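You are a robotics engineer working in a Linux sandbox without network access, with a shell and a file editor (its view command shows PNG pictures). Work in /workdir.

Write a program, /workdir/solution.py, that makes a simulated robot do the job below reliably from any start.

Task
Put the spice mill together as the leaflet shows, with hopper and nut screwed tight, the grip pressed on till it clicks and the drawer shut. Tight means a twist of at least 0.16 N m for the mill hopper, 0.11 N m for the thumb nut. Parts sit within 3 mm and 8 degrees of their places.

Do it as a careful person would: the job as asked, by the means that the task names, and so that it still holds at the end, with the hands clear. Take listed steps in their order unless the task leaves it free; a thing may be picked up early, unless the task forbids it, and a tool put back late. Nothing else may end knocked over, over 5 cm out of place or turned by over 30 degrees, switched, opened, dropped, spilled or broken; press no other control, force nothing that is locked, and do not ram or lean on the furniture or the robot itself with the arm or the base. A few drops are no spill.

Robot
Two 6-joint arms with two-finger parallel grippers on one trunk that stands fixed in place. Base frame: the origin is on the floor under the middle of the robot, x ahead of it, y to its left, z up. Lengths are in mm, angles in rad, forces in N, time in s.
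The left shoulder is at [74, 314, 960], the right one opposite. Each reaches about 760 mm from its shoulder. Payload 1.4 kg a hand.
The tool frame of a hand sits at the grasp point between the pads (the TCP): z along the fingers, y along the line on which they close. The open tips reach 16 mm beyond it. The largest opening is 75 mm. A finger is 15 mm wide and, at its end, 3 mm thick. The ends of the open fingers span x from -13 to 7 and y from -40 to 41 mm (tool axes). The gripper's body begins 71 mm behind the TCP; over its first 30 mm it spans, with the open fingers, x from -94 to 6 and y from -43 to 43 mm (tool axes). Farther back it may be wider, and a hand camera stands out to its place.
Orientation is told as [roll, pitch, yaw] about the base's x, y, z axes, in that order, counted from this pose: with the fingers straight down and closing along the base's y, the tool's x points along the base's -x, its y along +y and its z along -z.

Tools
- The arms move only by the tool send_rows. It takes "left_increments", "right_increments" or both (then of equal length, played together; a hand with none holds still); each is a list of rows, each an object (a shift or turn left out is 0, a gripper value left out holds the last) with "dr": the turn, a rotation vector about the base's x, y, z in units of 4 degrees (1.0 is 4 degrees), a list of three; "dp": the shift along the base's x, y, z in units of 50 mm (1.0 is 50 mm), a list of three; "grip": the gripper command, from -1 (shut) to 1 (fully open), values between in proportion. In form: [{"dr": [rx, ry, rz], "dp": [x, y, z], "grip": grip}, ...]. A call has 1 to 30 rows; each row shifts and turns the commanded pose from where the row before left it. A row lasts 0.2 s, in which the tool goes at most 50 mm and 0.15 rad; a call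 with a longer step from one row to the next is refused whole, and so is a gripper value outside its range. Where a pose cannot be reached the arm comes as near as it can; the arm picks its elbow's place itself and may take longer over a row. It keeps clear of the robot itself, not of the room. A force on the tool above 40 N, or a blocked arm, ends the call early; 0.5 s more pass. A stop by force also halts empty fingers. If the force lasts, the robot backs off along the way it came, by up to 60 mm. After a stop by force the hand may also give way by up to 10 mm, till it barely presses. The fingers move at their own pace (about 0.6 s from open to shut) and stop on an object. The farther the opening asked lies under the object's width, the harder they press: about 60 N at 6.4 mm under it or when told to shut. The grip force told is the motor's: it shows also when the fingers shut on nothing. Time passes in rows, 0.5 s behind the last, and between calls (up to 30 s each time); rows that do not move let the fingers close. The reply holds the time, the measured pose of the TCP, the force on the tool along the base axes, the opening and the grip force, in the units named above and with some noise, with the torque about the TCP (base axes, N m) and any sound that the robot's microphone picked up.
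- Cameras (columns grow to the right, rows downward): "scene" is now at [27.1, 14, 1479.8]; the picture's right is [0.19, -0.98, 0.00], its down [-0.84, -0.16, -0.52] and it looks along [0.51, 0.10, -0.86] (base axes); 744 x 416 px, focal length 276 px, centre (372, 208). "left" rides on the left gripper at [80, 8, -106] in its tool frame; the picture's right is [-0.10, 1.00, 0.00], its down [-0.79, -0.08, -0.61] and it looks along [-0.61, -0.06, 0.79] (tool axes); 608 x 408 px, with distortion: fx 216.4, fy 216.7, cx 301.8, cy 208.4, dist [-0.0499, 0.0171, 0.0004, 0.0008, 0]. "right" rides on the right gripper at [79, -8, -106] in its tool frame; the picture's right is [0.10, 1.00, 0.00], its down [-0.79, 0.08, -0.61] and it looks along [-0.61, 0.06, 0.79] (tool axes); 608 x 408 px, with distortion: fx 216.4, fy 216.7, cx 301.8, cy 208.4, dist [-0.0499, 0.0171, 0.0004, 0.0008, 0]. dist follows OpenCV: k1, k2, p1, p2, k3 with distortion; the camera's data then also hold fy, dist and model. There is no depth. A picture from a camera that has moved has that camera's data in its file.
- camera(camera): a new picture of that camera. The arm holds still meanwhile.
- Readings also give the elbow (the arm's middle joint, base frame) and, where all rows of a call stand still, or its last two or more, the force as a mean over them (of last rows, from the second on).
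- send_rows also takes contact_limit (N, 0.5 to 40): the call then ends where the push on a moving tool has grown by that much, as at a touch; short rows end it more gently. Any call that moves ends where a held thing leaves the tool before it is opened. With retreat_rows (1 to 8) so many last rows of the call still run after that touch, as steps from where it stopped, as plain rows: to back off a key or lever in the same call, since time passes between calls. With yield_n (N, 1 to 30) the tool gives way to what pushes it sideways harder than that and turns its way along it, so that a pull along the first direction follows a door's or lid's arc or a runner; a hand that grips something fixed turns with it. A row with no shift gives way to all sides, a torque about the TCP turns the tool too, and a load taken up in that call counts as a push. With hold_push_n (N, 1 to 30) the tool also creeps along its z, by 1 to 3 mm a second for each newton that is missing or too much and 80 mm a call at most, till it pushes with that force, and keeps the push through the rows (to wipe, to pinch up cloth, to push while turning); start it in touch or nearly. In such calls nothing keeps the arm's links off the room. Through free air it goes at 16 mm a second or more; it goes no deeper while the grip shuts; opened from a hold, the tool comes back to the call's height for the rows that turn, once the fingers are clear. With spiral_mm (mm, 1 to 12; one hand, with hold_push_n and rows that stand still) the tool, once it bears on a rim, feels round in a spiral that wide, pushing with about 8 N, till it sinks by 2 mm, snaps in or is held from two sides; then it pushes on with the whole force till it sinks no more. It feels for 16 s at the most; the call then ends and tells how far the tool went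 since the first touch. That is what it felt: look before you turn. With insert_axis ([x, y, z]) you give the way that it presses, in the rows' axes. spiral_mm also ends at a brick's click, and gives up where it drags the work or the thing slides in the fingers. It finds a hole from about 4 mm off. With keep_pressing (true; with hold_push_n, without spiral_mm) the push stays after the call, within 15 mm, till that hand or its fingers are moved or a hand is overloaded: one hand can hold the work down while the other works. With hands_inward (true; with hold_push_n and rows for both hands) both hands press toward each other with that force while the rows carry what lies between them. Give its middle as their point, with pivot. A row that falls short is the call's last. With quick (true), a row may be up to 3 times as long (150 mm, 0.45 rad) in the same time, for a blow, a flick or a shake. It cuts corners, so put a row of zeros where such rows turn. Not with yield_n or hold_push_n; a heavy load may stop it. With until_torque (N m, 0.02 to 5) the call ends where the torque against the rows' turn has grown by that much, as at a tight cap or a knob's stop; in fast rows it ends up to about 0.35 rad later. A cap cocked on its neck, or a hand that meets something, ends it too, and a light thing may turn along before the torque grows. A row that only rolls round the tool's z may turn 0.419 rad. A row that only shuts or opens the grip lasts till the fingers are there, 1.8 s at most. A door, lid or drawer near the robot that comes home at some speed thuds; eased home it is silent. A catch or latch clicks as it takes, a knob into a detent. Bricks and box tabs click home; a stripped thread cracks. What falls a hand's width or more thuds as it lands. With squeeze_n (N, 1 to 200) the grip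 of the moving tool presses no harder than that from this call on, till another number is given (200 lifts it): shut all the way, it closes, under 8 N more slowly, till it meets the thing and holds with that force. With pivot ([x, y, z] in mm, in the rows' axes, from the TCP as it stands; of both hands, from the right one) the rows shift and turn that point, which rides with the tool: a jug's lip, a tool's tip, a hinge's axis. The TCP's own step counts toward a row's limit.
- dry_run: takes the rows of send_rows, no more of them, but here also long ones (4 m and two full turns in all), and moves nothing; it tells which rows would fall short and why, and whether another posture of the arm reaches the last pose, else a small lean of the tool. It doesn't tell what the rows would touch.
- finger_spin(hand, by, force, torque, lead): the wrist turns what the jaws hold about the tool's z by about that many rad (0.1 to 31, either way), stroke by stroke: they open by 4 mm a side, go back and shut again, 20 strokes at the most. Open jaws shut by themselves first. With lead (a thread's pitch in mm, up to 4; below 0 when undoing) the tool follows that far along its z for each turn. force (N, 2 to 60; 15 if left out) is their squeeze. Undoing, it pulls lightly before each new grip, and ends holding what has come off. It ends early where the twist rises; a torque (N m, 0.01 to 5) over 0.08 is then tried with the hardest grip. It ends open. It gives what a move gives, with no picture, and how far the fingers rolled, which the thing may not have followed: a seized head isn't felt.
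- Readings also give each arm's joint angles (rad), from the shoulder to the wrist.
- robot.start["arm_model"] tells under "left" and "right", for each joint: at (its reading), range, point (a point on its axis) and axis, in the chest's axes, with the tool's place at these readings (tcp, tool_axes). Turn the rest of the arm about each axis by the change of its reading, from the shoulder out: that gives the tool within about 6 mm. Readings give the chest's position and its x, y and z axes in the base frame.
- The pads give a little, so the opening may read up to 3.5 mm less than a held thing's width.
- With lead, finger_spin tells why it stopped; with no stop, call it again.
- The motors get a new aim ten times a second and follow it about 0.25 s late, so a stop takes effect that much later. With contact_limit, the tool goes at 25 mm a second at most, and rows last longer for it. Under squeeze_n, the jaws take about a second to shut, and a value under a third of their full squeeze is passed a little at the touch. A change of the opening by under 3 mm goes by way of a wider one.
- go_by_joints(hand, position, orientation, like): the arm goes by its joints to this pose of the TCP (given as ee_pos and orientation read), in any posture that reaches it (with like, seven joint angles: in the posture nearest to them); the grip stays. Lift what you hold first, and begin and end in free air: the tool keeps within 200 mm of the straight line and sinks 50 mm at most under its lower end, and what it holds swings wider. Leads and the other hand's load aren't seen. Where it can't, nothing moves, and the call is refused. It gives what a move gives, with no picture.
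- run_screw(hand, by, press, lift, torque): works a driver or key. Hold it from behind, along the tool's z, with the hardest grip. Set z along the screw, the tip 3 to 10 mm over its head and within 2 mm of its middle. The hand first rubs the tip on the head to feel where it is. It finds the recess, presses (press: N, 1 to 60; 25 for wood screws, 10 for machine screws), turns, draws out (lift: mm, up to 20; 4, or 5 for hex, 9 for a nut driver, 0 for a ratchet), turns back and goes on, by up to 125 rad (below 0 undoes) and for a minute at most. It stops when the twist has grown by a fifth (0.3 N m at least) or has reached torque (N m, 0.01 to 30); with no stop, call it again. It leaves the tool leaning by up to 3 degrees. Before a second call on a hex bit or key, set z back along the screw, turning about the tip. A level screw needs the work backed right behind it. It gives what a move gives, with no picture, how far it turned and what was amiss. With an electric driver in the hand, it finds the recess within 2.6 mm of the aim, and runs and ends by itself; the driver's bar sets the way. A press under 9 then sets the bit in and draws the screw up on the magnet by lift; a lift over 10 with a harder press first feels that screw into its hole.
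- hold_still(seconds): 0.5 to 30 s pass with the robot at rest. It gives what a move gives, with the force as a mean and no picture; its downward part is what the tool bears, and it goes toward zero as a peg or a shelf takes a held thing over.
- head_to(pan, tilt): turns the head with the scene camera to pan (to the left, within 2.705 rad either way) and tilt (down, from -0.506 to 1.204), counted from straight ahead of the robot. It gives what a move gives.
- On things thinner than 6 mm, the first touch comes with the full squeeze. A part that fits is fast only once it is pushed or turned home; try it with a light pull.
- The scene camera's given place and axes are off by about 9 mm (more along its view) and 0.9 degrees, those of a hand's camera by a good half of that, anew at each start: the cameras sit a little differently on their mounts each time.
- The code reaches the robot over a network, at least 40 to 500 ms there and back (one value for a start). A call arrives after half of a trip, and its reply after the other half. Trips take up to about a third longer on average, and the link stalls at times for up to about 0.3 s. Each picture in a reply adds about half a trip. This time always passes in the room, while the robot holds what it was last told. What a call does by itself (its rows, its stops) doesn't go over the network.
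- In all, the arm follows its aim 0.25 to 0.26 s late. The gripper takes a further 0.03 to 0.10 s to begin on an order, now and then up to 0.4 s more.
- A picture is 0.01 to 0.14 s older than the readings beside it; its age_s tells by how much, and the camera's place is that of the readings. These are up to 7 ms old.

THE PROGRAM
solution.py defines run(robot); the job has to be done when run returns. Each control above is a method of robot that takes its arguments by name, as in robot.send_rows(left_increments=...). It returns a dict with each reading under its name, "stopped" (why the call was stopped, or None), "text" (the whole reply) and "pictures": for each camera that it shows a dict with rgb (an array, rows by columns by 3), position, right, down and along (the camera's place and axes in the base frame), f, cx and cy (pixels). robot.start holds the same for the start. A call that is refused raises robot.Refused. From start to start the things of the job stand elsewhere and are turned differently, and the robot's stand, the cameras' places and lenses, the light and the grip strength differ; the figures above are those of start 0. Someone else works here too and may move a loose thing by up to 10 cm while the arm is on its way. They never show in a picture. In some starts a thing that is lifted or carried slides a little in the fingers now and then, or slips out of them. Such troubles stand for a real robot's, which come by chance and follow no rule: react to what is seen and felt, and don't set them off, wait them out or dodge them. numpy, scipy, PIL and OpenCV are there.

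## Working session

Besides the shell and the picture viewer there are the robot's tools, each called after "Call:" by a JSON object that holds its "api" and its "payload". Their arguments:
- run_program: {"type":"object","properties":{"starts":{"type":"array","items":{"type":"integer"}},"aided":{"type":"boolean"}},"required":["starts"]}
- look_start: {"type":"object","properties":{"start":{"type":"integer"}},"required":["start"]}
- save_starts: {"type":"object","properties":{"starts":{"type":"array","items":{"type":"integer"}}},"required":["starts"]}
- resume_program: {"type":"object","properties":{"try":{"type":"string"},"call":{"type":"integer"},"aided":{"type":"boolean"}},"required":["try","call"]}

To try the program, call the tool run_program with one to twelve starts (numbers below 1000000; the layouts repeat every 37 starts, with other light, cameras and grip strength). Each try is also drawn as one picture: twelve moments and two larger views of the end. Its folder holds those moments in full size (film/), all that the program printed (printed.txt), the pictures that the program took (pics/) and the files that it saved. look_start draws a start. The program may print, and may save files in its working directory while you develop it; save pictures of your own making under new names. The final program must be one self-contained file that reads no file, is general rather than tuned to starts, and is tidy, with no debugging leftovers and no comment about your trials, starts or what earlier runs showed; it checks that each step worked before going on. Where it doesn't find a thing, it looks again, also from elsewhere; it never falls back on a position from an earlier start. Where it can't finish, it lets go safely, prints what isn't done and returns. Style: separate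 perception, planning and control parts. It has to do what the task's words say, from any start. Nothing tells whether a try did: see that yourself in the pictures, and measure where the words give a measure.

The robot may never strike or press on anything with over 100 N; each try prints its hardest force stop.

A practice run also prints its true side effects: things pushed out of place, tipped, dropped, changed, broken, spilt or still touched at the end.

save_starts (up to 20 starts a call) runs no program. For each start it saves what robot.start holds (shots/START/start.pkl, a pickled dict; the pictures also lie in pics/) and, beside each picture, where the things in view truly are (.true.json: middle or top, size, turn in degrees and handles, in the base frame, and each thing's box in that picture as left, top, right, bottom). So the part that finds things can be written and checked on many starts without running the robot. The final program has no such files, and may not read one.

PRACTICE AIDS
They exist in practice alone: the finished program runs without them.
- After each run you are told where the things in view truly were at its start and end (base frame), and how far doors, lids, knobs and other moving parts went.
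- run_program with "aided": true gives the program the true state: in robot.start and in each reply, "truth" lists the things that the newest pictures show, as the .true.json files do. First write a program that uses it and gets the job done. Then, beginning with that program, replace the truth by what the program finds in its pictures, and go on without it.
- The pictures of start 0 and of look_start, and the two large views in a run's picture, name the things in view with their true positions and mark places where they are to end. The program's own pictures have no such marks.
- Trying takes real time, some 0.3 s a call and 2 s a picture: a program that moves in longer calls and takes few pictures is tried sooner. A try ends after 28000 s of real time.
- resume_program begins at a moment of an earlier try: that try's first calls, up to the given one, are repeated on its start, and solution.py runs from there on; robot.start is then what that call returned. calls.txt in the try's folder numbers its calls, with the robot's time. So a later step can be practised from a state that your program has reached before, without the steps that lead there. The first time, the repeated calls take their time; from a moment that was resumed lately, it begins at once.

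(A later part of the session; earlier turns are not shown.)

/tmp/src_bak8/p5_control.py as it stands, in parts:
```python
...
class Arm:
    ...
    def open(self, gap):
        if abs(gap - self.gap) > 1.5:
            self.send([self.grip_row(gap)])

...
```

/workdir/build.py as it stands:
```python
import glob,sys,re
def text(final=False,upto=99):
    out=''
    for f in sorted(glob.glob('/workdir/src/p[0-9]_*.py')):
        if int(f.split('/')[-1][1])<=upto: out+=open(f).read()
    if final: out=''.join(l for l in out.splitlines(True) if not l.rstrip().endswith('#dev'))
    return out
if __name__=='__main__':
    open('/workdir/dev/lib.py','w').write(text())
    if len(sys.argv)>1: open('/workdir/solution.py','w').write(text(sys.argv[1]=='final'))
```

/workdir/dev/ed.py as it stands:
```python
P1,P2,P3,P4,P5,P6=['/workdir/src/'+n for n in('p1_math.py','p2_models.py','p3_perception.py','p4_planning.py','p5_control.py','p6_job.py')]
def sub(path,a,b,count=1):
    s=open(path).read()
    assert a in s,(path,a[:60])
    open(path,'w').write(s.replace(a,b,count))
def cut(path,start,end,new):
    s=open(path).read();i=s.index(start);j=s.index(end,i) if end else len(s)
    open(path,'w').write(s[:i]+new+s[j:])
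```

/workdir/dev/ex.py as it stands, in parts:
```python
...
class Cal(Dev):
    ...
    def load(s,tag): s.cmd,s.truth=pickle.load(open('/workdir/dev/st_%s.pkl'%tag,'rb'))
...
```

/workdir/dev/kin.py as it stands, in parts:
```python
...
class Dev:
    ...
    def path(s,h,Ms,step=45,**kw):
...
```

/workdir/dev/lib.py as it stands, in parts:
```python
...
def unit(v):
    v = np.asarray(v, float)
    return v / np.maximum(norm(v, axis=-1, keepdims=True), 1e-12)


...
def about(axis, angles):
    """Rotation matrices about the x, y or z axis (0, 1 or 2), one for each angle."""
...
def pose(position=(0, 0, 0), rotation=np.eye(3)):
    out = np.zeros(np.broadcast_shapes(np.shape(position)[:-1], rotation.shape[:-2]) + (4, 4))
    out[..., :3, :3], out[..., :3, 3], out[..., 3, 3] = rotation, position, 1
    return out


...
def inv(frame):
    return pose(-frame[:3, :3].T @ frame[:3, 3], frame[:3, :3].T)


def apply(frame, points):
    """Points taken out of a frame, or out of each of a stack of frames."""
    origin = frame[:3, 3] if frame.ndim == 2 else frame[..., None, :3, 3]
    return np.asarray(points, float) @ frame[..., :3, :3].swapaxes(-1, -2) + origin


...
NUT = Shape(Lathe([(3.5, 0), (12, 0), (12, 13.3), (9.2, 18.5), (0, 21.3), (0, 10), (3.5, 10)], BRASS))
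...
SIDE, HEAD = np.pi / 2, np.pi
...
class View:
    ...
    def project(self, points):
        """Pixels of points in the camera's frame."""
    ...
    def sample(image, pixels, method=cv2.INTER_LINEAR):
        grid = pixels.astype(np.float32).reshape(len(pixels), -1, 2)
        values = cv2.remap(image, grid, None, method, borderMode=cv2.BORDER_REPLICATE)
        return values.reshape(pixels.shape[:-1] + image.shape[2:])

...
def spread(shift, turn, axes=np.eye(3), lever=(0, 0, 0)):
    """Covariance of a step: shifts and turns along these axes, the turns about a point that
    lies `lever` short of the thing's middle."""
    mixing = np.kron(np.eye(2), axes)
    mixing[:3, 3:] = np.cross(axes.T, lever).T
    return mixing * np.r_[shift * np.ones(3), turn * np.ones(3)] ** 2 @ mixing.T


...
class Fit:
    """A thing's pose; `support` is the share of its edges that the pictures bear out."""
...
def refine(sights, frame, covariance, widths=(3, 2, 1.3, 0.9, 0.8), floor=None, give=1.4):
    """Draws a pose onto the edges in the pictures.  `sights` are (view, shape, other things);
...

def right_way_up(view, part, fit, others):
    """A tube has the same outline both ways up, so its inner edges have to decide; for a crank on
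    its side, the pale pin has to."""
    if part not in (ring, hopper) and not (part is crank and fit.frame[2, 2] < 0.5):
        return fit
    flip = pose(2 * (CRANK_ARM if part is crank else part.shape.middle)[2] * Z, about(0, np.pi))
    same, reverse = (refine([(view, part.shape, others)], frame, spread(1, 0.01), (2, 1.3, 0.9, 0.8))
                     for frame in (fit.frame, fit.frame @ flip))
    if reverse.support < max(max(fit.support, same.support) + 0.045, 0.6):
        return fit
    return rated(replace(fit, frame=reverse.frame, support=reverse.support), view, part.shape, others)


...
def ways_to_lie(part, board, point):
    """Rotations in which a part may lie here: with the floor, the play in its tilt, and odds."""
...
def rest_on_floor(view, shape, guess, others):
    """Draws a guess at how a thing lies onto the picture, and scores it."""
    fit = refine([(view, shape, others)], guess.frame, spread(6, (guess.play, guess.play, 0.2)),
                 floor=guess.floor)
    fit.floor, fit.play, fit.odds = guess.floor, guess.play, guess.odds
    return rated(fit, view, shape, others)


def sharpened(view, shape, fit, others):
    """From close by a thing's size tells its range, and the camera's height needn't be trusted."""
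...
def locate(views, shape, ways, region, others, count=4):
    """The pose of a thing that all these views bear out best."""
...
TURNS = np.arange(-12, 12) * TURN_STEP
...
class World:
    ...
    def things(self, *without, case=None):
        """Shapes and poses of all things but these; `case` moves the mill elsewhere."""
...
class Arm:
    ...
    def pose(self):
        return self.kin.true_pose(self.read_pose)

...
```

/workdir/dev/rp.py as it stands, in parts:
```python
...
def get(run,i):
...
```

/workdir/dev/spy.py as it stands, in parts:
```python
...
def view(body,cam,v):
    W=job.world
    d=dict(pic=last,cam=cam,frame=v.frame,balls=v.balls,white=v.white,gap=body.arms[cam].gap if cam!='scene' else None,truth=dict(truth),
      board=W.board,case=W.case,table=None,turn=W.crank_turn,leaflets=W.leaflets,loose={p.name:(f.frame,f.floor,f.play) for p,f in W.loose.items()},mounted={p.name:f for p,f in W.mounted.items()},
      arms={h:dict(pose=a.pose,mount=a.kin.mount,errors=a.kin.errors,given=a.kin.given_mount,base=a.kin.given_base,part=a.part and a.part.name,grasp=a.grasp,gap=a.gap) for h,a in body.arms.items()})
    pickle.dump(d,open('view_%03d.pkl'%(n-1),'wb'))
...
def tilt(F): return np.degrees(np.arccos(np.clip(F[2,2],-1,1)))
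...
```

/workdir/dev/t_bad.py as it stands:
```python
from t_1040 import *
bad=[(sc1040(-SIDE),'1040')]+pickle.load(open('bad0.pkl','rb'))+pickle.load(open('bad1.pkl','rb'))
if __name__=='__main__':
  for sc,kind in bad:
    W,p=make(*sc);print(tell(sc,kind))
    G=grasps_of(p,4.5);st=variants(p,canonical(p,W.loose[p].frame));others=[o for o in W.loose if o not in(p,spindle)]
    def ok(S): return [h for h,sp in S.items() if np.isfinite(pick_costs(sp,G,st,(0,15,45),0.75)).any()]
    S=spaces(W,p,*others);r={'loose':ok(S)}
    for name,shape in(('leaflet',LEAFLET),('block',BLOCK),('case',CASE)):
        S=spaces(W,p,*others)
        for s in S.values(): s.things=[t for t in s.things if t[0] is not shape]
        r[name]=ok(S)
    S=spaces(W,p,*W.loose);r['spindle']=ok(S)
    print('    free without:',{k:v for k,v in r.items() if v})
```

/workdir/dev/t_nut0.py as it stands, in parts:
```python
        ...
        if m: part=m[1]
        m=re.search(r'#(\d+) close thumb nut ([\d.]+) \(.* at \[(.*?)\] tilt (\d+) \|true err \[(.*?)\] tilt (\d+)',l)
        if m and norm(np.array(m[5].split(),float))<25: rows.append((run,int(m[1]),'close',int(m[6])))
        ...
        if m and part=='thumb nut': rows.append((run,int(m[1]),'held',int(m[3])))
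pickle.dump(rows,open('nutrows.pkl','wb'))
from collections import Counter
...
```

View /workdir/v/a.png

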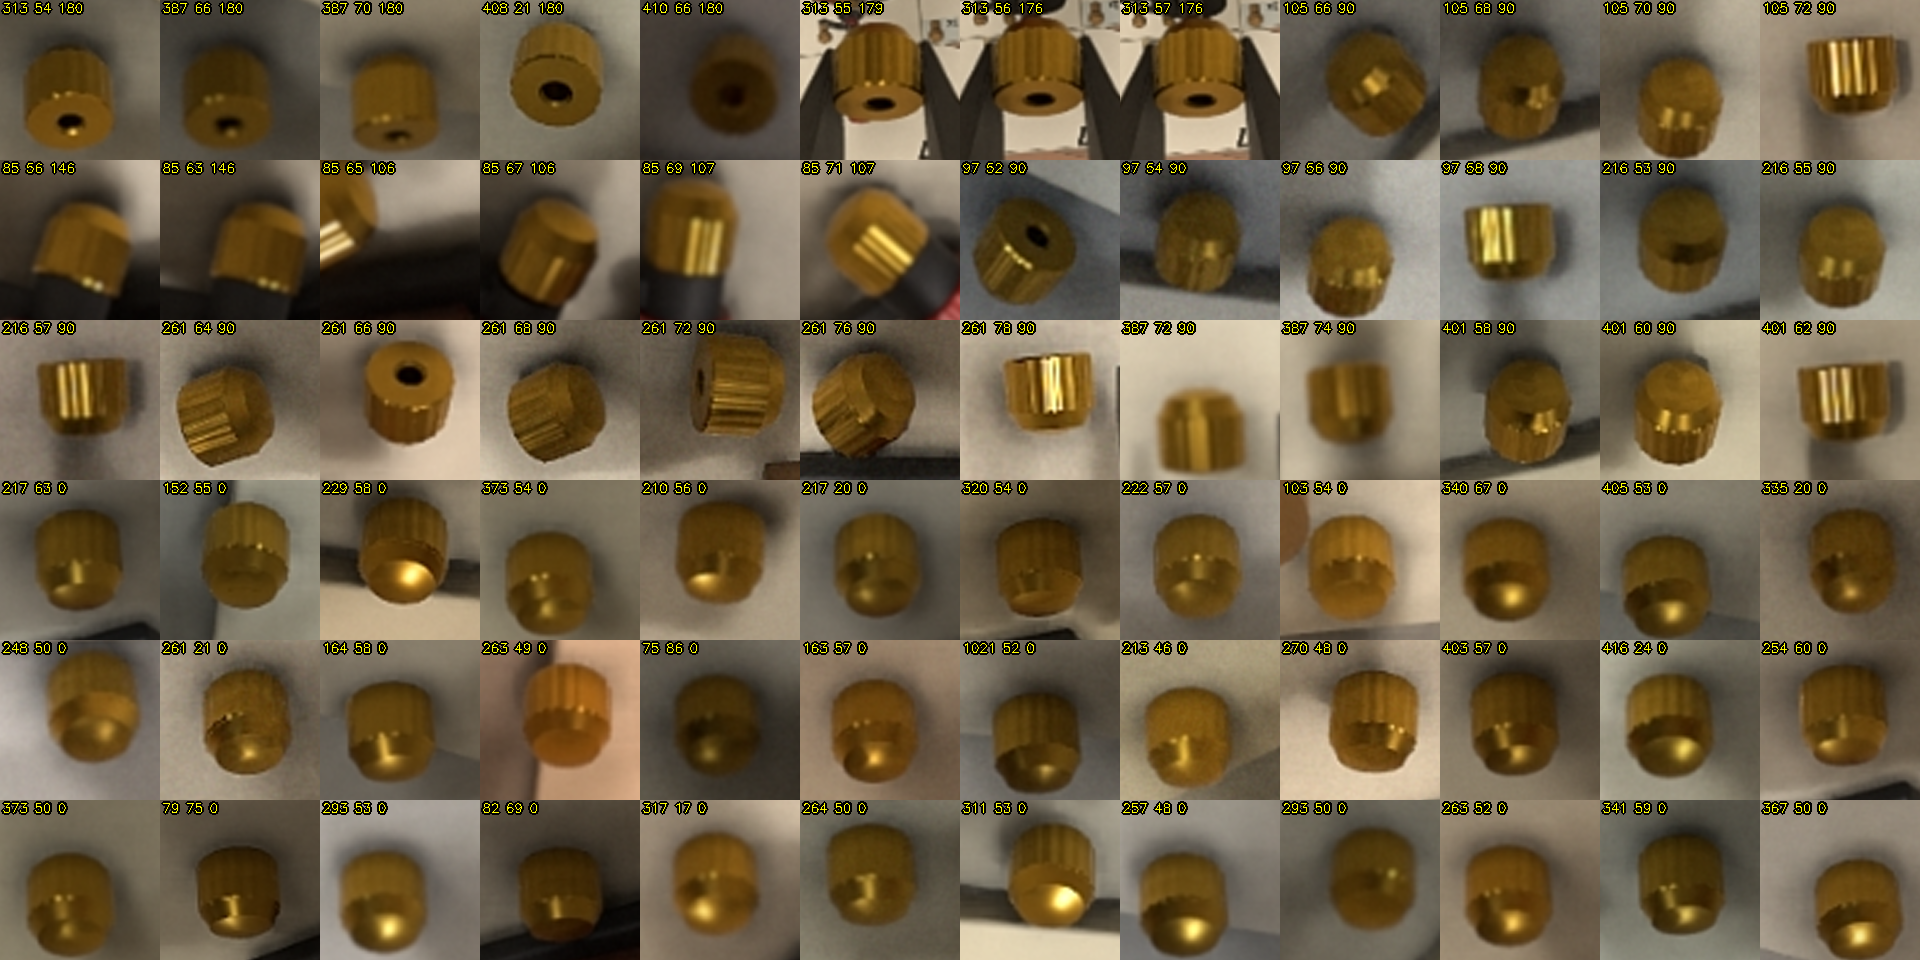

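```bash
cd /workdir/dev && cat > t_nut1.py <<'E'
from rp import *
import sys
k=int(sys.argv[1])
rows=pickle.load(open('nutrows.pkl','rb'))
rng=np.random.default_rng(0)
up=[r for r in rows if r[3]<30 and r[2]=='close'];rng.shuffle(up)
sel=[r for r in rows if r[3]>=30 and r[2]=='close' and 'start85' not in r[0]]+up[:90]
def hole(view,frame):
    rel=inv(view.frame)@frame
    facing=unit(rel[:3,3])@rel[:3,2]
    ring_=np.c_[np.cos(TURNS),np.sin(TURNS),0*TURNS]
    inner,outer=(view.sample(view.rgb,view.project(apply(rel,r*ring_))).sum(1) for r in (1.8,7.5))
    return facing,np.percentile(inner,25)/np.percentile(outer,10)
out=[];t0=time.time()
for r in sel[k::2]:
    v,W,d=get(r[0],r[1]);others=W.things(nut);known=W.loose[nut]
    fit=sharpened(v,NUT,rest_on_floor(v,NUT,known,others),others)
    if fit.floor is None: continue
    mid=apply(fit.frame,NUT.middle);eye=v.frame[:3,3];res=[]
    for R in [np.eye(3),about(0,np.pi)]+[about(2,y)@about(0,SIDE) for y in TURNS[::2]]:
        g=replace(fit,frame=pose(mid-R@NUT.middle,R),play=0.004 if R[2,2]>0.9 else 0.04,odds=1)
        f=sharpened(v,NUT,g,others)
        res.append((f.score,f.support,*hole(v,f.frame),f.frame))
    out.append((r,res,d['truth']['thumb nut']))
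pickle.dump(out,open('nut1_%d.pkl'%k,'wb'));print(time.time()-t0)
E
grep -n "^TURNS" ../src/*.py; python3 ../build.py; export OMP_NUM_THREADS=1 OPENBLAS_NUM_THREADS=1; python3 t_nut1.py 0 & python3 t_nut1.py 1; wait
cat > t_nut2.py <<'E'
import pickle,numpy as np
out=pickle.load(open('nut1_0.pkl','rb'))+pickle.load(open('nut1_1.pkl','rb'))
out.sort(key=lambda o:(-o[0][3],o[0][0],o[0][1]))
for r,res,t in out:
    s=sorted(res[2:],key=lambda x:-x[0])
    f=lambda x:'%.2f/%.2f f%5.2f h%.2f'%x[:4]
    print('%-14s %3d %3d | up %.2f/%.2f | head %s | side %s | %s'%(r[0],r[1],r[3],*res[0][:2],f(res[1]),f(s[0]),f(min(res[2:],key=lambda x:x[3]+(x[2]<0.3)*5))))
E
python3 t_nut2.py
```

```text
../src/p4_planning.py:9:TURNS = np.arange(-12, 12) * TURN_STEP
62.17173385620117
67.75975775718689
037_start313    54 180 | up 0.74/0.69 | head 0.81/0.83 f 0.61 h0.07 | side 0.78/0.77 f-0.78 h0.07 | 0.75/0.71 f 0.74 h0.98
041_start387    66 180 | up 0.71/0.66 | head 0.79/0.80 f 0.59 h0.16 | side 0.73/0.69 f-0.80 h0.28 | 0.69/0.62 f 0.76 h0.98
041_start387    70 180 | up 0.75/0.67 | head 0.82/0.79 f 0.41 h0.37 | side 0.76/0.71 f-0.40 h1.06 | 0.67/0.57 f 0.78 h1.03
043_start408    21 180 | up 0.77/0.69 | head 0.85/0.84 f 0.78 h0.07 | side 0.82/0.79 f-0.61 h0.12 | 0.69/0.58 f 0.40 h0.76
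043_start410    66 180 | up 0.68/0.62 | head 0.74/0.73 f 0.87 h0.38 | side 0.70/0.67 f-0.48 h2.19 | 0.63/0.55 f 0.37 h1.51
028_start105    66  90 | up 0.69/0.62 | head 0.68/0.61 f 0.65 h1.01 | side 0.81/0.82 f-0.65 h1.06 | 0.69/0.63 f 0.59 h1.01
028_start105    68  90 | up 0.75/0.73 | head 0.75/0.71 f 0.60 h1.40 | side 0.80/0.81 f-0.77 h0.85 | 0.65/0.58 f 0.39 h1.07
028_start105    70  90 | up 0.78/0.73 | head 0.77/0.71 f 0.57 h1.02 | side 0.84/0.83 f-0.80 h1.40 | 0.80/0.77 f 0.76 h1.13
028_start105    72  90 | up 0.70/0.67 | head 0.70/0.67 f 1.00 h2.84 | side 0.81/0.85 f 0.01 h1.16 | 0.64/0.60 f-0.06 h0.84
028_start97     52  90 | up 0.51/0.53 | head 0.55/0.47 f 0.63 h1.66 | side 0.74/0.65 f-0.61 h1.18 | 0.48/0.47 f 0.70 h0.80
028_start97     54  90 | up 0.77/0.75 | head 0.75/0.70 f 0.63 h0.95 | side 0.81/0.82 f-0.75 h1.10 | 0.66/0.58 f 0.33 h0.93
028_start97     56  90 | up 0.77/0.71 | head 0.76/0.69 f 0.58 h0.95 | side 0.83/0.81 f-0.78 h1.22 | 0.76/0.68 f 0.72 h1.08
028_start97     58  90 | up 0.73/0.68 | head 0.73/0.68 f 0.99 h2.02 | side 0.81/0.81 f-0.01 h1.18 | 0.71/0.64 f-0.08 h0.92
034_start216    53  90 | up 0.77/0.71 | head 0.74/0.67 f 0.55 h1.86 | side 0.81/0.79 f-0.80 h0.60 | 0.63/0.51 f 0.43 h0.87
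034_start216    55  90 | up 0.78/0.74 | head 0.75/0.68 f 0.56 h0.99 | side 0.82/0.81 f-0.81 h1.33 | 0.66/0.55 f 0.44 h1.03
034_start216    57  90 | up 0.70/0.64 | head 0.71/0.67 f 1.00 h2.88 | side 0.83/0.85 f 0.02 h1.09 | 0.63/0.55 f-0.11 h0.90
036_start261    64  90 | up 0.75/0.69 | head 0.76/0.70 f 0.43 h1.57 | side 0.85/0.84 f-0.45 h1.13 | 0.77/0.70 f 0.51 h1.04
036_start261    66  90 | up 0.83/0.80 | head 0.78/0.72 f 0.65 h1.10 | side 0.85/0.84 f 0.72 h0.04 | 0.85/0.84 f 0.72 h0.03
036_start261    68  90 | up 0.75/0.69 | head 0.75/0.69 f 0.41 h0.96 | side 0.86/0.86 f-0.54 h1.03 | 0.79/0.75 f 0.55 h0.96
036_start261    72  90 | up 0.75/0.74 | head 0.75/0.72 f 0.43 h0.79 | side 0.77/0.76 f 0.13 h1.41 | 0.72/0.67 f 0.71 h1.10
036_start261    76  90 | up 0.71/0.68 | head 0.70/0.67 f 0.44 h1.04 | side 0.83/0.84 f-0.68 h1.48 | 0.72/0.68 f 0.39 h1.12
036_start261    78  90 | up 0.73/0.71 | head 0.65/0.62 f 0.97 h1.18 | side 0.81/0.84 f 0.01 h2.34 | 0.71/0.67 f-0.08 h0.90
041_start387    72  90 | up 0.70/0.59 | head 0.80/0.78 f 0.99 h1.85 | side 0.81/0.78 f-0.18 h1.51 | 0.66/0.55 f 0.00 h0.96
041_start387    74  90 | up 0.72/0.63 | head 0.79/0.77 f 0.99 h1.66 | side 0.78/0.74 f-0.15 h1.20 | 0.61/0.49 f 0.03 h0.95
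041_start401    58  90 | up 0.78/0.78 | head 0.75/0.73 f 0.58 h1.31 | side 0.80/0.82 f-0.78 h1.03 | 0.67/0.61 f 0.37 h1.05
041_start401    60  90 | up 0.80/0.77 | head 0.77/0.71 f 0.60 h1.00 | side 0.85/0.85 f-0.78 h1.13 | 0.80/0.77 f 0.75 h1.20
041_start401    62  90 | up 0.67/0.65 | head 0.67/0.66 f 1.00 h2.08 | side 0.78/0.84 f 0.02 h0.91 | 0.60/0.56 f-0.08 h0.86
028_start103    54   0 | up 0.85/0.81 | head 0.81/0.76 f 0.65 h1.13 | side 0.80/0.73 f-0.78 h1.20 | 0.66/0.54 f 0.33 h1.21
028_start75     17   0 | up 0.82/0.78 | head 0.78/0.72 f 0.66 h1.44 | side 0.79/0.73 f 0.74 h1.80 | 0.66/0.53 f 0.53 h1.20
028_start75     74   0 | up 0.79/0.77 | head 0.72/0.65 f 0.63 h1.64 | side 0.76/0.71 f-0.78 h1.64 | 0.65/0.55 f 0.38 h1.03
028_start75     86   0 | up 0.84/0.80 | head 0.80/0.75 f 0.65 h1.71 | side 0.79/0.71 f-0.76 h1.98 | 0.69/0.57 f 0.60 h1.40
028_start79     75   0 | up 0.88/0.87 | head 0.76/0.67 f 0.43 h1.83 | side 0.80/0.73 f-0.31 h1.27 | 0.79/0.71 f 0.91 h1.18
028_start82     59   0 | up 0.85/0.85 | head 0.73/0.65 f 0.46 h3.38 | side 0.77/0.71 f-0.90 h1.30 | 0.69/0.59 f 0.72 h1.07
028_start82     69   0 | up 0.78/0.81 | head 0.68/0.62 f 0.44 h1.38 | side 0.71/0.68 f-0.35 h1.17 | 0.65/0.58 f 0.68 h1.15
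028_start87     51   0 | up 0.84/0.81 | head 0.75/0.67 f 0.46 h1.40 | side 0.80/0.73 f-0.90 h1.70 | 0.74/0.67 f 0.75 h1.18
028_start87     57   0 | up 0.86/0.85 | head 0.80/0.75 f 0.65 h1.70 | side 0.82/0.78 f-0.78 h1.67 | 0.76/0.71 f 0.63 h1.16
029_start133    51   0 | up 0.86/0.82 | head 0.77/0.66 f 0.54 h3.05 | side 0.81/0.73 f 0.85 h1.23 | 0.69/0.57 f 0.56 h1.12
029_start136    59   0 | up 0.86/0.85 | head 0.74/0.66 f 0.48 h1.64 | side 0.80/0.74 f 0.86 h1.09 | 0.80/0.74 f 0.86 h1.09
033_start149    17   0 | up 0.87/0.85 | head 0.83/0.78 f 0.60 h1.35 | side 0.82/0.76 f-0.78 h1.26 | 0.72/0.61 f 0.65 h1.40
033_start149    51   0 | up 0.86/0.84 | head 0.81/0.76 f 0.63 h1.44 | side 0.82/0.75 f-0.77 h1.68 | 0.81/0.74 f 0.77 h1.30
033_start150    20   0 | up 0.85/0.81 | head 0.81/0.74 f 0.67 h1.68 | side 0.80/0.73 f-0.74 h1.53 | 0.69/0.57 f 0.63 h1.13
033_start152    55   0 | up 0.84/0.81 | head 0.82/0.77 f 0.66 h0.94 | side 0.81/0.74 f-0.74 h1.00 | 0.67/0.55 f 0.37 h1.28
033_start153    52   0 | up 0.88/0.87 | head 0.84/0.81 f 0.66 h1.04 | side 0.84/0.79 f-0.76 h1.10 | 0.75/0.68 f 0.59 h1.40
033_start153    55   0 | up 0.84/0.80 | head 0.74/0.65 f 0.51 h2.10 | side 0.78/0.69 f 0.88 h1.14 | 0.70/0.58 f 0.72 h1.08
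033_start154    48   0 | up 0.85/0.85 | head 0.75/0.69 f 0.38 h1.16 | side 0.79/0.75 f-0.26 h1.09 | 0.70/0.61 f 0.77 h1.20
033_start155    62   0 | up 0.83/0.84 | head 0.78/0.76 f 0.67 h1.67 | side 0.77/0.74 f-0.74 h1.34 | 0.74/0.69 f 0.72 h1.05
033_start163    57   0 | up 0.87/0.84 | head 0.83/0.77 f 0.66 h2.16 | side 0.82/0.75 f-0.75 h1.85 | 0.68/0.55 f 0.34 h1.19
033_start164    58   0 | up 0.86/0.81 | head 0.77/0.67 f 0.48 h2.58 | side 0.80/0.72 f-0.90 h1.19 | 0.78/0.67 f 0.88 h1.18
034_start209    63   0 | up 0.83/0.81 | head 0.76/0.69 f 0.51 h1.08 | side 0.78/0.73 f-0.89 h0.94 | 0.67/0.57 f 0.45 h1.15
034_start210    56   0 | up 0.85/0.84 | head 0.75/0.68 f 0.51 h1.58 | side 0.78/0.73 f-0.88 h0.94 | 0.71/0.62 f 0.71 h1.17
034_start213    46   0 | up 0.84/0.79 | head 0.78/0.69 f 0.52 h1.42 | side 0.82/0.76 f-0.89 h1.25 | 0.80/0.72 f 0.85 h1.17
034_start217    20   0 | up 0.85/0.83 | head 0.79/0.73 f 0.65 h1.16 | side 0.79/0.72 f-0.75 h1.17 | 0.70/0.61 f 0.55 h1.10
034_start217    63   0 | up 0.85/0.83 | head 0.72/0.62 f 0.48 h1.09 | side 0.77/0.71 f-0.88 h1.51 | 0.68/0.57 f 0.36 h1.01
035_start222    57   0 | up 0.86/0.83 | head 0.81/0.75 f 0.64 h1.07 | side 0.82/0.75 f-0.77 h1.13 | 0.81/0.75 f 0.75 h1.22
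035_start229    58   0 | up 0.83/0.85 | head 0.78/0.78 f 0.68 h2.34 | side 0.79/0.78 f-0.76 h1.97 | 0.75/0.72 f 0.72 h1.10
035_start241    51   0 | up 0.87/0.85 | head 0.80/0.73 f 0.62 h3.19 | side 0.80/0.72 f 0.75 h1.19 | 0.79/0.70 f 0.79 h1.16
035_start247    57   0 | up 0.84/0.85 | head 0.74/0.67 f 0.49 h5.06 | side 0.78/0.73 f-0.90 h1.12 | 0.66/0.57 f 0.67 h1.16
035_start248    50   0 | up 0.83/0.82 | head 0.77/0.74 f 0.68 h1.43 | side 0.76/0.71 f-0.77 h1.45 | 0.63/0.51 f 0.35 h1.07
035_start254    60   0 | up 0.84/0.83 | head 0.73/0.64 f 0.51 h1.13 | side 0.80/0.76 f-0.87 h1.28 | 0.69/0.61 f 0.52 h1.13
035_start257    48   0 | up 0.87/0.85 | head 0.81/0.75 f 0.62 h2.80 | side 0.81/0.75 f-0.81 h2.07 | 0.70/0.59 f 0.64 h1.24
035_start258    53   0 | up 0.86/0.85 | head 0.75/0.66 f 0.49 h4.49 | side 0.78/0.71 f 0.87 h1.15 | 0.71/0.63 f 0.80 h1.06
036_start260    17   0 | up 0.84/0.84 | head 0.77/0.72 f 0.64 h1.40 | side 0.77/0.72 f 0.75 h1.69 | 0.66/0.56 f 0.53 h1.19
036_start260    50   0 | up 0.84/0.83 | head 0.78/0.72 f 0.64 h1.37 | side 0.79/0.74 f-0.77 h1.39 | 0.78/0.72 f 0.74 h1.30
036_start261    21   0 | up 0.87/0.86 | head 0.83/0.79 f 0.65 h1.68 | side 0.83/0.78 f-0.79 h1.83 | 0.82/0.76 f 0.75 h1.18
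036_start263    49   0 | up 0.85/0.85 | head 0.80/0.78 f 0.63 h1.17 | side 0.80/0.77 f-0.79 h1.19 | 0.67/0.56 f 0.31 h1.29
036_start263    52   0 | up 0.86/0.82 | head 0.81/0.75 f 0.59 h2.85 | side 0.81/0.75 f-0.82 h1.40 | 0.71/0.61 f 0.67 h1.16
036_start264    47   0 | up 0.84/0.80 | head 0.81/0.76 f 0.61 h1.08 | side 0.81/0.77 f-0.79 h1.11 | 0.71/0.61 f 0.69 h1.36
036_start264    50   0 | up 0.85/0.82 | head 0.74/0.63 f 0.47 h1.52 | side 0.79/0.70 f 0.87 h1.20 | 0.68/0.56 f 0.68 h1.15
036_start268    49   0 | up 0.85/0.83 | head 0.81/0.76 f 0.64 h2.31 | side 0.80/0.74 f 0.74 h1.20 | 0.78/0.70 f 0.73 h1.16
036_start270    48   0 | up 0.87/0.85 | head 0.80/0.72 f 0.51 h1.16 | side 0.83/0.77 f 0.87 h1.38 | 0.71/0.61 f 0.45 h1.30
036_start293    50   0 | up 0.85/0.81 | head 0.81/0.76 f 0.64 h1.09 | side 0.80/0.73 f-0.75 h1.11 | 0.66/0.53 f 0.50 h1.17
036_start293    53   0 | up 0.85/0.82 | head 0.81/0.75 f 0.62 h2.62 | side 0.79/0.72 f-0.80 h1.80 | 0.67/0.55 f 0.64 h1.21
037_start302    52   0 | up 0.82/0.85 | head 0.78/0.77 f 0.66 h1.10 | side 0.77/0.74 f-0.76 h1.08 | 0.67/0.59 f 0.59 h1.05
037_start302    55   0 | up 0.85/0.85 | head 0.77/0.70 f 0.48 h4.26 | side 0.78/0.73 f-0.36 h1.23 | 0.72/0.64 f 0.75 h1.24
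037_start308    60   0 | up 0.84/0.83 | head 0.77/0.71 f 0.66 h3.49 | side 0.78/0.73 f 0.73 h1.69 | 0.64/0.52 f 0.60 h1.12
037_start309    45   0 | up 0.86/0.82 | head 0.78/0.71 f 0.49 h1.29 | side 0.81/0.75 f 0.86 h1.24 | 0.75/0.66 f 0.85 h1.21
037_start311    53   0 | up 0.81/0.84 | head 0.76/0.75 f 0.68 h1.48 | side 0.77/0.76 f-0.75 h1.35 | 0.66/0.60 f 0.31 h1.09
037_start312    57   0 | up 0.86/0.83 | head 0.76/0.67 f 0.47 h2.74 | side 0.79/0.72 f-0.92 h1.14 | 0.71/0.59 f 0.84 h1.18
037_start313    71   0 | up 0.83/0.82 | head 0.79/0.73 f 0.63 h0.96 | side 0.79/0.74 f-0.78 h1.02 | 0.69/0.59 f 0.48 h1.13
037_start314    53   0 | up 0.83/0.82 | head 0.71/0.61 f 0.42 h3.17 | side 0.75/0.69 f-0.38 h1.60 | 0.66/0.55 f 0.34 h1.08
037_start314    57   0 | up 0.83/0.82 | head 0.72/0.66 f 0.37 h1.27 | side 0.77/0.70 f-0.92 h0.98 | 0.68/0.59 f 0.69 h1.19
037_start317    17   0 | up 0.83/0.79 | head 0.80/0.73 f 0.64 h1.43 | side 0.82/0.76 f-0.76 h1.33 | 0.80/0.73 f 0.76 h1.26
037_start317    47   0 | up 0.85/0.83 | head 0.78/0.71 f 0.63 h1.12 | side 0.79/0.72 f-0.76 h1.13 | 0.65/0.53 f 0.50 h1.12
038_start320    54   0 | up 0.84/0.82 | head 0.76/0.70 f 0.47 h1.26 | side 0.79/0.75 f 0.89 h1.04 | 0.79/0.75 f 0.89 h1.04
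038_start326    58   0 | up 0.85/0.84 | head 0.73/0.64 f 0.49 h5.38 | side 0.76/0.69 f-0.91 h1.26 | 0.65/0.54 f 0.59 h1.12
038_start329    53   0 | up 0.85/0.82 | head 0.82/0.78 f 0.63 h1.22 | side 0.83/0.78 f-0.77 h1.10 | 0.74/0.65 f 0.66 h1.40
038_start329    56   0 | up 0.85/0.85 | head 0.78/0.72 f 0.47 h2.00 | side 0.79/0.72 f 0.89 h1.33 | 0.70/0.61 f 0.50 h1.17
038_start333    67   0 | up 0.83/0.77 | head 0.80/0.74 f 0.64 h1.17 | side 0.80/0.74 f-0.76 h1.13 | 0.63/0.48 f 0.36 h1.22
038_start335    20   0 | up 0.85/0.82 | head 0.79/0.72 f 0.63 h1.73 | side 0.83/0.78 f-0.79 h1.68 | 0.75/0.66 f 0.72 h1.17
038_start335    60   0 | up 0.83/0.82 | head 0.73/0.65 f 0.46 h2.65 | side 0.78/0.73 f-0.90 h0.81 | 0.72/0.64 f 0.82 h1.21
038_start338    54   0 | up 0.85/0.84 | head 0.80/0.75 f 0.65 h1.15 | side 0.81/0.77 f-0.77 h1.27 | 0.72/0.65 f 0.67 h1.07
038_start338    57   0 | up 0.82/0.80 | head 0.72/0.63 f 0.45 h3.21 | side 0.75/0.68 f 0.90 h1.19 | 0.66/0.55 f 0.80 h1.16
038_start340    64   0 | up 0.83/0.84 | head 0.79/0.77 f 0.67 h1.76 | side 0.78/0.76 f-0.75 h1.54 | 0.71/0.66 f 0.65 h1.08
038_start340    67   0 | up 0.86/0.83 | head 0.82/0.76 f 0.62 h2.76 | side 0.81/0.74 f-0.80 h1.80 | 0.69/0.58 f 0.58 h1.19
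040_start1021   52   0 | up 0.86/0.84 | head 0.80/0.75 f 0.51 h1.86 | side 0.80/0.72 f 0.88 h1.25 | 0.72/0.63 f 0.73 h1.08
040_start341    59   0 | up 0.85/0.85 | head 0.75/0.68 f 0.50 h2.77 | side 0.78/0.72 f-0.87 h1.33 | 0.77/0.70 f 0.86 h1.21
040_start342    56   0 | up 0.87/0.86 | head 0.79/0.73 f 0.68 h1.05 | side 0.80/0.74 f-0.77 h1.07 | 0.77/0.69 f 0.70 h1.16
040_start343    47   0 | up 0.87/0.84 | head 0.84/0.79 f 0.66 h0.84 | side 0.84/0.80 f-0.76 h0.83 | 0.75/0.66 f 0.66 h1.42
040_start343    50   0 | up 0.83/0.82 | head 0.74/0.66 f 0.50 h3.34 | side 0.76/0.70 f-0.90 h1.28 | 0.71/0.62 f 0.76 h1.14
040_start367    47   0 | up 0.81/0.79 | head 0.76/0.71 f 0.60 h1.01 | side 0.76/0.71 f-0.80 h1.02 | 0.69/0.59 f 0.74 h1.15
040_start367    50   0 | up 0.36/0.31 | head 0.82/0.76 f 0.62 h3.98 | side 0.82/0.76 f-0.78 h2.21 | 0.67/0.56 f 0.43 h1.28
041_start373    50   0 | up 0.87/0.84 | head 0.80/0.72 f 0.63 h1.46 | side 0.80/0.72 f 0.77 h1.12 | 0.72/0.59 f 0.74 h1.11
041_start373    54   0 | up 0.86/0.84 | head 0.81/0.74 f 0.63 h1.78 | side 0.81/0.74 f-0.81 h1.59 | 0.78/0.69 f 0.76 h1.11
041_start378    69   0 | up 0.86/0.86 | head 0.77/0.70 f 0.51 h2.96 | side 0.80/0.74 f 0.85 h1.21 | 0.68/0.57 f 0.30 h1.11
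041_start381    53   0 | up 0.87/0.85 | head 0.84/0.80 f 0.65 h0.77 | side 0.82/0.76 f-0.77 h0.84 | 0.66/0.52 f 0.34 h1.23
041_start396    55   0 | up 0.83/0.83 | head 0.79/0.75 f 0.69 h1.60 | side 0.79/0.76 f-0.76 h1.62 | 0.72/0.65 f 0.63 h1.08
041_start403    57   0 | up 0.85/0.84 | head 0.77/0.70 f 0.54 h2.61 | side 0.77/0.69 f 0.83 h1.28 | 0.67/0.55 f 0.34 h1.09
041_start405    53   0 | up 0.87/0.85 | head 0.83/0.78 f 0.61 h3.23 | side 0.82/0.75 f-0.81 h1.47 | 0.69/0.58 f 0.53 h1.18
043_start406    35   0 | up 0.87/0.84 | head 0.83/0.78 f 0.64 h0.89 | side 0.82/0.77 f-0.77 h0.94 | 0.69/0.58 f 0.52 h1.52
043_start408    17   0 | up 0.86/0.86 | head 0.81/0.77 f 0.66 h1.37 | side 0.81/0.77 f-0.77 h1.45 | 0.70/0.61 f 0.51 h1.19
043_start409    24   0 | up 0.86/0.83 | head 0.81/0.76 f 0.67 h1.88 | side 0.83/0.78 f-0.74 h1.49 | 0.80/0.74 f 0.75 h1.17
043_start410    62   0 | up 0.82/0.78 | head 0.78/0.72 f 0.64 h1.19 | side 0.78/0.71 f-0.76 h1.18 | 0.62/0.49 f 0.52 h1.12
043_start411    57   0 | up 0.86/0.84 | head 0.80/0.73 f 0.65 h2.33 | side 0.81/0.74 f-0.76 h1.91 | 0.79/0.71 f 0.76 h1.26
043_start413    52   0 | up 0.78/0.76 | head 0.75/0.71 f 0.96 h2.26 | side 0.71/0.64 f 0.15 h0.85 | 0.67/0.59 f-0.23 h0.83
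043_start414    21   0 | up 0.73/0.75 | head 0.69/0.68 f 0.96 h2.44 | side 0.70/0.70 f-0.26 h0.88 | 0.70/0.70 f-0.26 h0.88
043_start415    63   0 | up 0.85/0.83 | head 0.80/0.75 f 0.64 h1.07 | side 0.81/0.75 f-0.79 h1.10 | 0.79/0.72 f 0.74 h1.32
043_start416    24   0 | up 0.87/0.85 | head 0.81/0.75 f 0.65 h1.80 | side 0.82/0.77 f 0.74 h1.91 | 0.77/0.69 f 0.70 h1.53
```

```bash
cd /workdir && python3 - <<'E'
import sys; sys.path.insert(0,'dev')
from ed import *
sub(P3,'''def right_way_up(view, part, fit, others):
    """A tube has the same outline both ways up, so its inner edges have to decide; for a crank on
    its side, the pale pin has to."""
    if part not in (ring, hopper) and not (part is crank and fit.frame[2, 2] < 0.5):
        return fit
''','''def bore_seen(view, frame):
    """1 if the picture shows the nut's dark bore where this pose has it, -1 if it doesn't, and 0 if
    the bore faces away."""
    relative = inv(view.frame) @ frame
    if unit(relative[:3, 3]) @ relative[:3, 2] < 0.3:
        return 0
    circle = about(2, np.arange(24) * np.pi / 12)[:, :, 0]
    bore, face = (view.sample(view.rgb, view.project(apply(relative, radius * circle))).sum(1) for radius in (1.8, 7.5))
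    spy.ratio = np.percentile(bore, 25) / np.percentile(face, 10)  #dev
    return 1 if np.percentile(bore, 25) < 0.58 * np.percentile(face, 10) else -1


def lie_of_nut(view, fit, others):
    """The nut's outline is much the same however it lies, so all ways are tried, and its bore has a say."""
    middle, fits = apply(fit.frame, NUT.middle), [fit]
    for rotation in (np.eye(3), about(0, HEAD), *about(2, np.arange(12) * np.pi / 6) @ about(0, SIDE)):
        guess = Fit(pose(middle - rotation @ NUT.middle, rotation), floor=fit.floor,
                    play=0.004 if rotation[2, 2] > 0.9 else 0.04)
        fits.append(sharpened(view, NUT, guess, others))
    return max(fits, key=lambda fit: fit.score / fit.odds
               * (1 + 0.1 * bore_seen(view, fit.frame) + 0.01 * fit.frame[2, 2]))


def right_way_up(view, part, fit, others):
    """A tube has the same outline both ways up, so its inner edges have to decide; for a crank on
    its side, the pale pin has to."""
    if part is nut and fit.floor is not None and fit.score > 0.4:
        return lie_of_nut(view, fit, others)
    if part not in (ring, hopper) and not (part is crank and fit.frame[2, 2] < 0.5):
        return fit
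''')
E
python3 build.py; cd dev; cat > t_nut3.py <<'E'
from rp import *
import sys,spy
k=int(sys.argv[1])
rows=pickle.load(open('nutrows.pkl','rb'))
rng=np.random.default_rng(0)
up=[r for r in rows if r[3]<30 and r[2]=='close'];rng.shuffle(up)
sel=[r for r in rows if r[3]>=30 and r[2]=='close']+[r for r in up if r[0]=='040_start367']+up[90:]
for r in sel[k::2]:
    v,W,d=get(r[0],r[1]);others=W.things(nut);known=W.loose[nut];part=nut;view=v
    fit=sharpened(v,NUT,rest_on_floor(v,NUT,known,others),others)
    if fit.floor is None: continue
    middle = apply(inv(W.board) @ known.frame, part.shape.middle)[:2]
    reach = 12 if fit.score > part.clear else 50
    rival = locate([view], part.shape, lambda point: ways_to_lie(part, W.board, point),(W.board, middle - reach, middle + reach), others, 2)
    rival = rival if rival.frame is None else sharpened(view, part.shape, rival, others)
    if rival.score > 1.06 * fit.score: fit = rival
    new=right_way_up(v,nut,fit,others)
    a,b=spy.tilt.__call__ and [np.degrees(np.arccos(np.clip(f.frame[2,2],-1,1))) for f in (fit,new)]
    if r[3]>=30 or b>10 or a>10: print(r,'was %.0f (%.2f) now %.0f (%.2f)'%(a,fit.score,b,new.score),'moved',(apply(new.frame,NUT.middle)-apply(fit.frame,NUT.middle)).round(1),'BAD'*int(abs(b-r[3])>25))
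print('done',len(sel[k::2]))
E
export OMP_NUM_THREADS=1 OPENBLAS_NUM_THREADS=1; python3 t_nut3.py 0 > o1.txt 2>&1 & python3 t_nut3.py 1 > o2.txt 2>&1; wait; sort o1.txt o2.txt
```

```text
('028_start105', 66, 'close', 90) was 89 (0.76) now 89 (0.76) moved [0. 0. 0.] 
('028_start105', 68, 'close', 90) was 90 (0.80) now 90 (0.80) moved [ 0.1  0.1 -0.1] 
('028_start105', 70, 'close', 90) was 90 (0.84) now 90 (0.84) moved [-0.  -0.1  0. ] 
('028_start105', 72, 'close', 90) was 92 (0.81) now 91 (0.81) moved [ 0.  -0.   0.4] 
('028_start85', 56, 'close', 146) was 0 (0.57) now 91 (0.60) moved [ 3.9 -1.3 -2.4] BAD
('028_start85', 63, 'close', 146) was 0 (0.58) now 92 (0.64) moved [ 2.4  1.  -5.9] BAD
('028_start85', 65, 'close', 106) was 101 (0.62) now 101 (0.62) moved [0. 0. 0.] 
('028_start85', 67, 'close', 106) was 85 (0.77) now 85 (0.77) moved [0. 0. 0.] 
('028_start85', 69, 'close', 107) was 0 (0.70) now 90 (0.74) moved [-1.9 -3.8  2.7] 
('028_start85', 71, 'close', 107) was 0 (0.69) now 0 (0.69) moved [0. 0. 0.] BAD
('028_start97', 52, 'close', 90) was 88 (0.78) now 89 (0.83) moved [ 0.  -0.  -0.1] 
('028_start97', 54, 'close', 90) was 90 (0.81) now 90 (0.81) moved [0. 0. 0.] 
('028_start97', 56, 'close', 90) was 90 (0.83) now 90 (0.83) moved [ 0.1  0.1 -0.1] 
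('028_start97', 58, 'close', 90) was 92 (0.82) now 92 (0.82) moved [0. 0. 0.] 
('033_start155', 56, 'close', 0) was 41 (0.76) now 0 (0.76) moved [-0.1  1.9  1.5] 
('034_start216', 53, 'close', 90) was 89 (0.81) now 89 (0.81) moved [0. 0. 0.] 
('034_start216', 55, 'close', 90) was 90 (0.82) now 90 (0.82) moved [-0.1 -0.1  0.1] 
('034_start216', 57, 'close', 90) was 91 (0.83) now 91 (0.83) moved [0. 0. 0.] 
('036_start261', 64, 'close', 90) was 0 (0.75) now 91 (0.85) moved [ 1.7  5.  -0.9] 
('036_start261', 66, 'close', 90) was 90 (0.85) now 90 (0.85) moved [-0.  -0.1  0.1] 
('036_start261', 68, 'close', 90) was 91 (0.80) now 90 (0.86) moved [ 0.  0. -0.] 
('036_start261', 72, 'close', 90) was 0 (0.75) now 88 (0.77) moved [-0.5  2.1 -2.2] 
('036_start261', 76, 'close', 90) was 91 (0.77) now 90 (0.83) moved [ 0.  -0.2 -0.1] 
('036_start261', 78, 'close', 90) was 92 (0.81) now 92 (0.81) moved [0. 0. 0.] 
('037_start313', 54, 'close', 180) was 0 (0.74) now 179 (0.81) moved [-1.8  2.2 -4.2] 
('041_start387', 66, 'close', 180) was 0 (0.71) now 179 (0.79) moved [-0.9  1.7 -4.7] 
('041_start387', 70, 'close', 180) was 178 (0.82) now 178 (0.82) moved [-0.1  0.1  0. ] 
('041_start387', 72, 'close', 90) was 102 (0.77) now 90 (0.81) moved [-0.7  0.1 -5.2] 
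('041_start387', 74, 'close', 90) was 100 (0.78) now 90 (0.78) moved [-0.2  0.6 -5.5] 
('041_start401', 58, 'close', 90) was 90 (0.81) now 90 (0.81) moved [0. 0. 0.] 
('041_start401', 60, 'close', 90) was 90 (0.85) now 90 (0.85) moved [ 0.1  0.1 -0.1] 
('041_start401', 62, 'close', 90) was 91 (0.78) now 91 (0.78) moved [ 0.  -0.  -0.1] 
('043_start408', 21, 'close', 180) was 0 (0.77) now 180 (0.85) moved [-1.6  0.5 -5.1] 
('043_start410', 66, 'close', 180) was 0 (0.68) now 178 (0.74) moved [-0.  -0.6 -6.9] 
done 66
done 66
```

```bash
cd /workdir/dev; cat > t_nut4.py <<'E'
from rp import *
import sys,spy
rows=pickle.load(open('nutrows.pkl','rb'))
res=[]
for r in [r for r in rows if r[2]=='held']:
    v,W,d=get(r[0],r[1]);others=W.things()
    a=[a for a in d['arms'].values() if a['part']=='thumb nut']
    if not a: continue
    a=a[0];F=a['pose']@inv(a['grasp'])
    fit=refine([(v,NUT,others)],F,spread(2.5,0.02))
    flip=pose(2*NUT.middle[2]*Z,about(0,np.pi))
    rev=refine([(v,NUT,others)],fit.frame@flip,spread(2,0.05),(3,2,1.3,0.9,0.8))
    spy.ratio=9;b=bore_seen(v,rev.frame)
    res.append((spy.ratio,r,b,fit.support,rev.support))
res.sort()
for x in res[:28]: print('%.2f %s %d %.2f %.2f'%x)
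print([x for x in res if x[1][3]>150 and x[2]<1],len(res))
E
cat t_1040.py | head -30; cat t_job.py | head -50; export OMP_NUM_THREADS=1; python3 t_nut4.py
```

```text
from t_drop import *
def why(W,p,spare=4.5):
  S=spaces(W,p);st=variants(p,canonical(p,on_floor(p,W.loose[p])))
  for h,s in S.items():
    rows=[]
    for g in grasps_of(p,spare):
      T=st@g.frame;pitch=np.arctan2(-T[:,2,0],-T[:,2,2]);ok=(pitch>-1)&(pitch<1.4)&(abs(T[:,2,1])<0.9)
      if not ok.any(): continue
      q=s.kin.inverse(T[ok]);sl=s.kin.slack(q);r=sl>-0.15
      if not r.any(): continue
      fl,fr=s.clearances(q[r],g.gap)
      for a in zip(pitch[ok][r],T[ok][r][:,2,1],sl[r],fl,fr): rows.append((min(a[3]+0.5,a[4]-1,(a[2]-0.04)*50),g.hold.point,np.round(a,2)))
    rows.sort(key=lambda r:-r[0])
    print(h);[print('  ',r[1:]) for r in rows[:5]]
def sc1040(roll,tilt=0.05):
    R=about(2,np.radians(152))@about(1,-tilt)@about(0,roll);F=pose(np.array([578,-111,760.])-R@CRANK.middle,R)
    return (1040%37,6,215,F,752)
if __name__=='__main__':
  for roll in (SIDE,-SIDE):
    sc=sc1040(roll);W,p=make(*sc);print(tell(sc),'pin',apply(sc[3],[70,0,27]).round(),'hub',apply(sc[3],[0,0,7]).round(),pickable(W,p));why(W,p)
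"""plan() of the job on the bad scenes"""
from t_bad import *
import types
class FakeMover:
    def spaces(self,*wo): return spaces(self.W,*wo)
for sc,kind in bad[int(sys.argv[1])::2]:
    W,p=make(*sc);t=time.time();j=Assembler.__new__(Assembler);j.world=W;j.mover=FakeMover();j.mover.W=W;o=''
    for k in range(5):
        m=j.plan(p)
        if m is None:
            h,A,B=plan_sweep(spaces(W),spaces(W,p),W,p)
            if h is None: o+=' STUCK';break
            d=(B-A)[:3,3];W.loose[p].frame=shifted(W.loose[p].frame,d-5*unit(d));o+=' sweep%s'%d.round();continue
        o+=' %s:%s'%(m.part.name,desc(m))
        if m.part is p: break
        W.loose[m.part]=Fit(m.end,floor=752)
    print(tell(sc,kind),'%.1fs'%(time.time()-t),'\n     ',o,flush=True)
0.04 ('037_start313', 59, 'held', 174) 1 0.72 0.80
0.04 ('037_start313', 60, 'held', 174) 1 0.72 0.75
0.04 ('037_start313', 64, 'held', 174) 1 0.71 0.79
0.04 ('037_start313', 56, 'held', 176) 1 0.69 0.76
0.05 ('037_start313', 65, 'held', 176) 1 0.65 0.72
0.05 ('037_start313', 63, 'held', 175) 1 0.69 0.75
0.05 ('037_start313', 62, 'held', 175) 1 0.70 0.74
0.05 ('037_start313', 57, 'held', 176) 1 0.69 0.77
0.05 ('037_start313', 58, 'held', 175) 1 0.69 0.72
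0.05 ('037_start313', 61, 'held', 175) 1 0.67 0.76
0.06 ('037_start313', 55, 'held', 179) 1 0.63 0.79
0.93 ('034_start205', 61, 'held', 0) -1 0.17 0.20
1.20 ('036_start261', 70, 'held', 91) -1 0.78 0.75
1.27 ('037_start317', 18, 'held', 1) -1 0.79 0.68
1.32 ('034_start206', 18, 'held', 0) -1 0.78 0.67
1.34 ('040_start342', 58, 'held', 1) -1 0.80 0.48
1.42 ('041_start373', 56, 'held', 0) -1 0.79 0.67
1.43 ('040_start342', 57, 'held', 2) -1 0.80 0.56
1.49 ('041_start373', 55, 'held', 1) -1 0.84 0.67
1.50 ('033_start155', 63, 'held', 1) -1 0.85 0.74
1.63 ('034_start216', 54, 'held', 90) -1 0.81 0.70
1.65 ('041_start389', 56, 'held', 1) -1 0.80 0.49
1.67 ('036_start264', 48, 'held', 1) -1 0.83 0.62
1.68 ('038_start325', 52, 'held', 0) -1 0.79 0.68
1.69 ('033_start149', 52, 'held', 0) -1 0.83 0.71
1.70 ('038_start325', 51, 'held', 0) -1 0.83 0.72
1.71 ('041_start381', 55, 'held', 1) -1 0.82 0.57
1.72 ('036_start261', 74, 'held', 89) -1 0.75 0.74
[] 324
```

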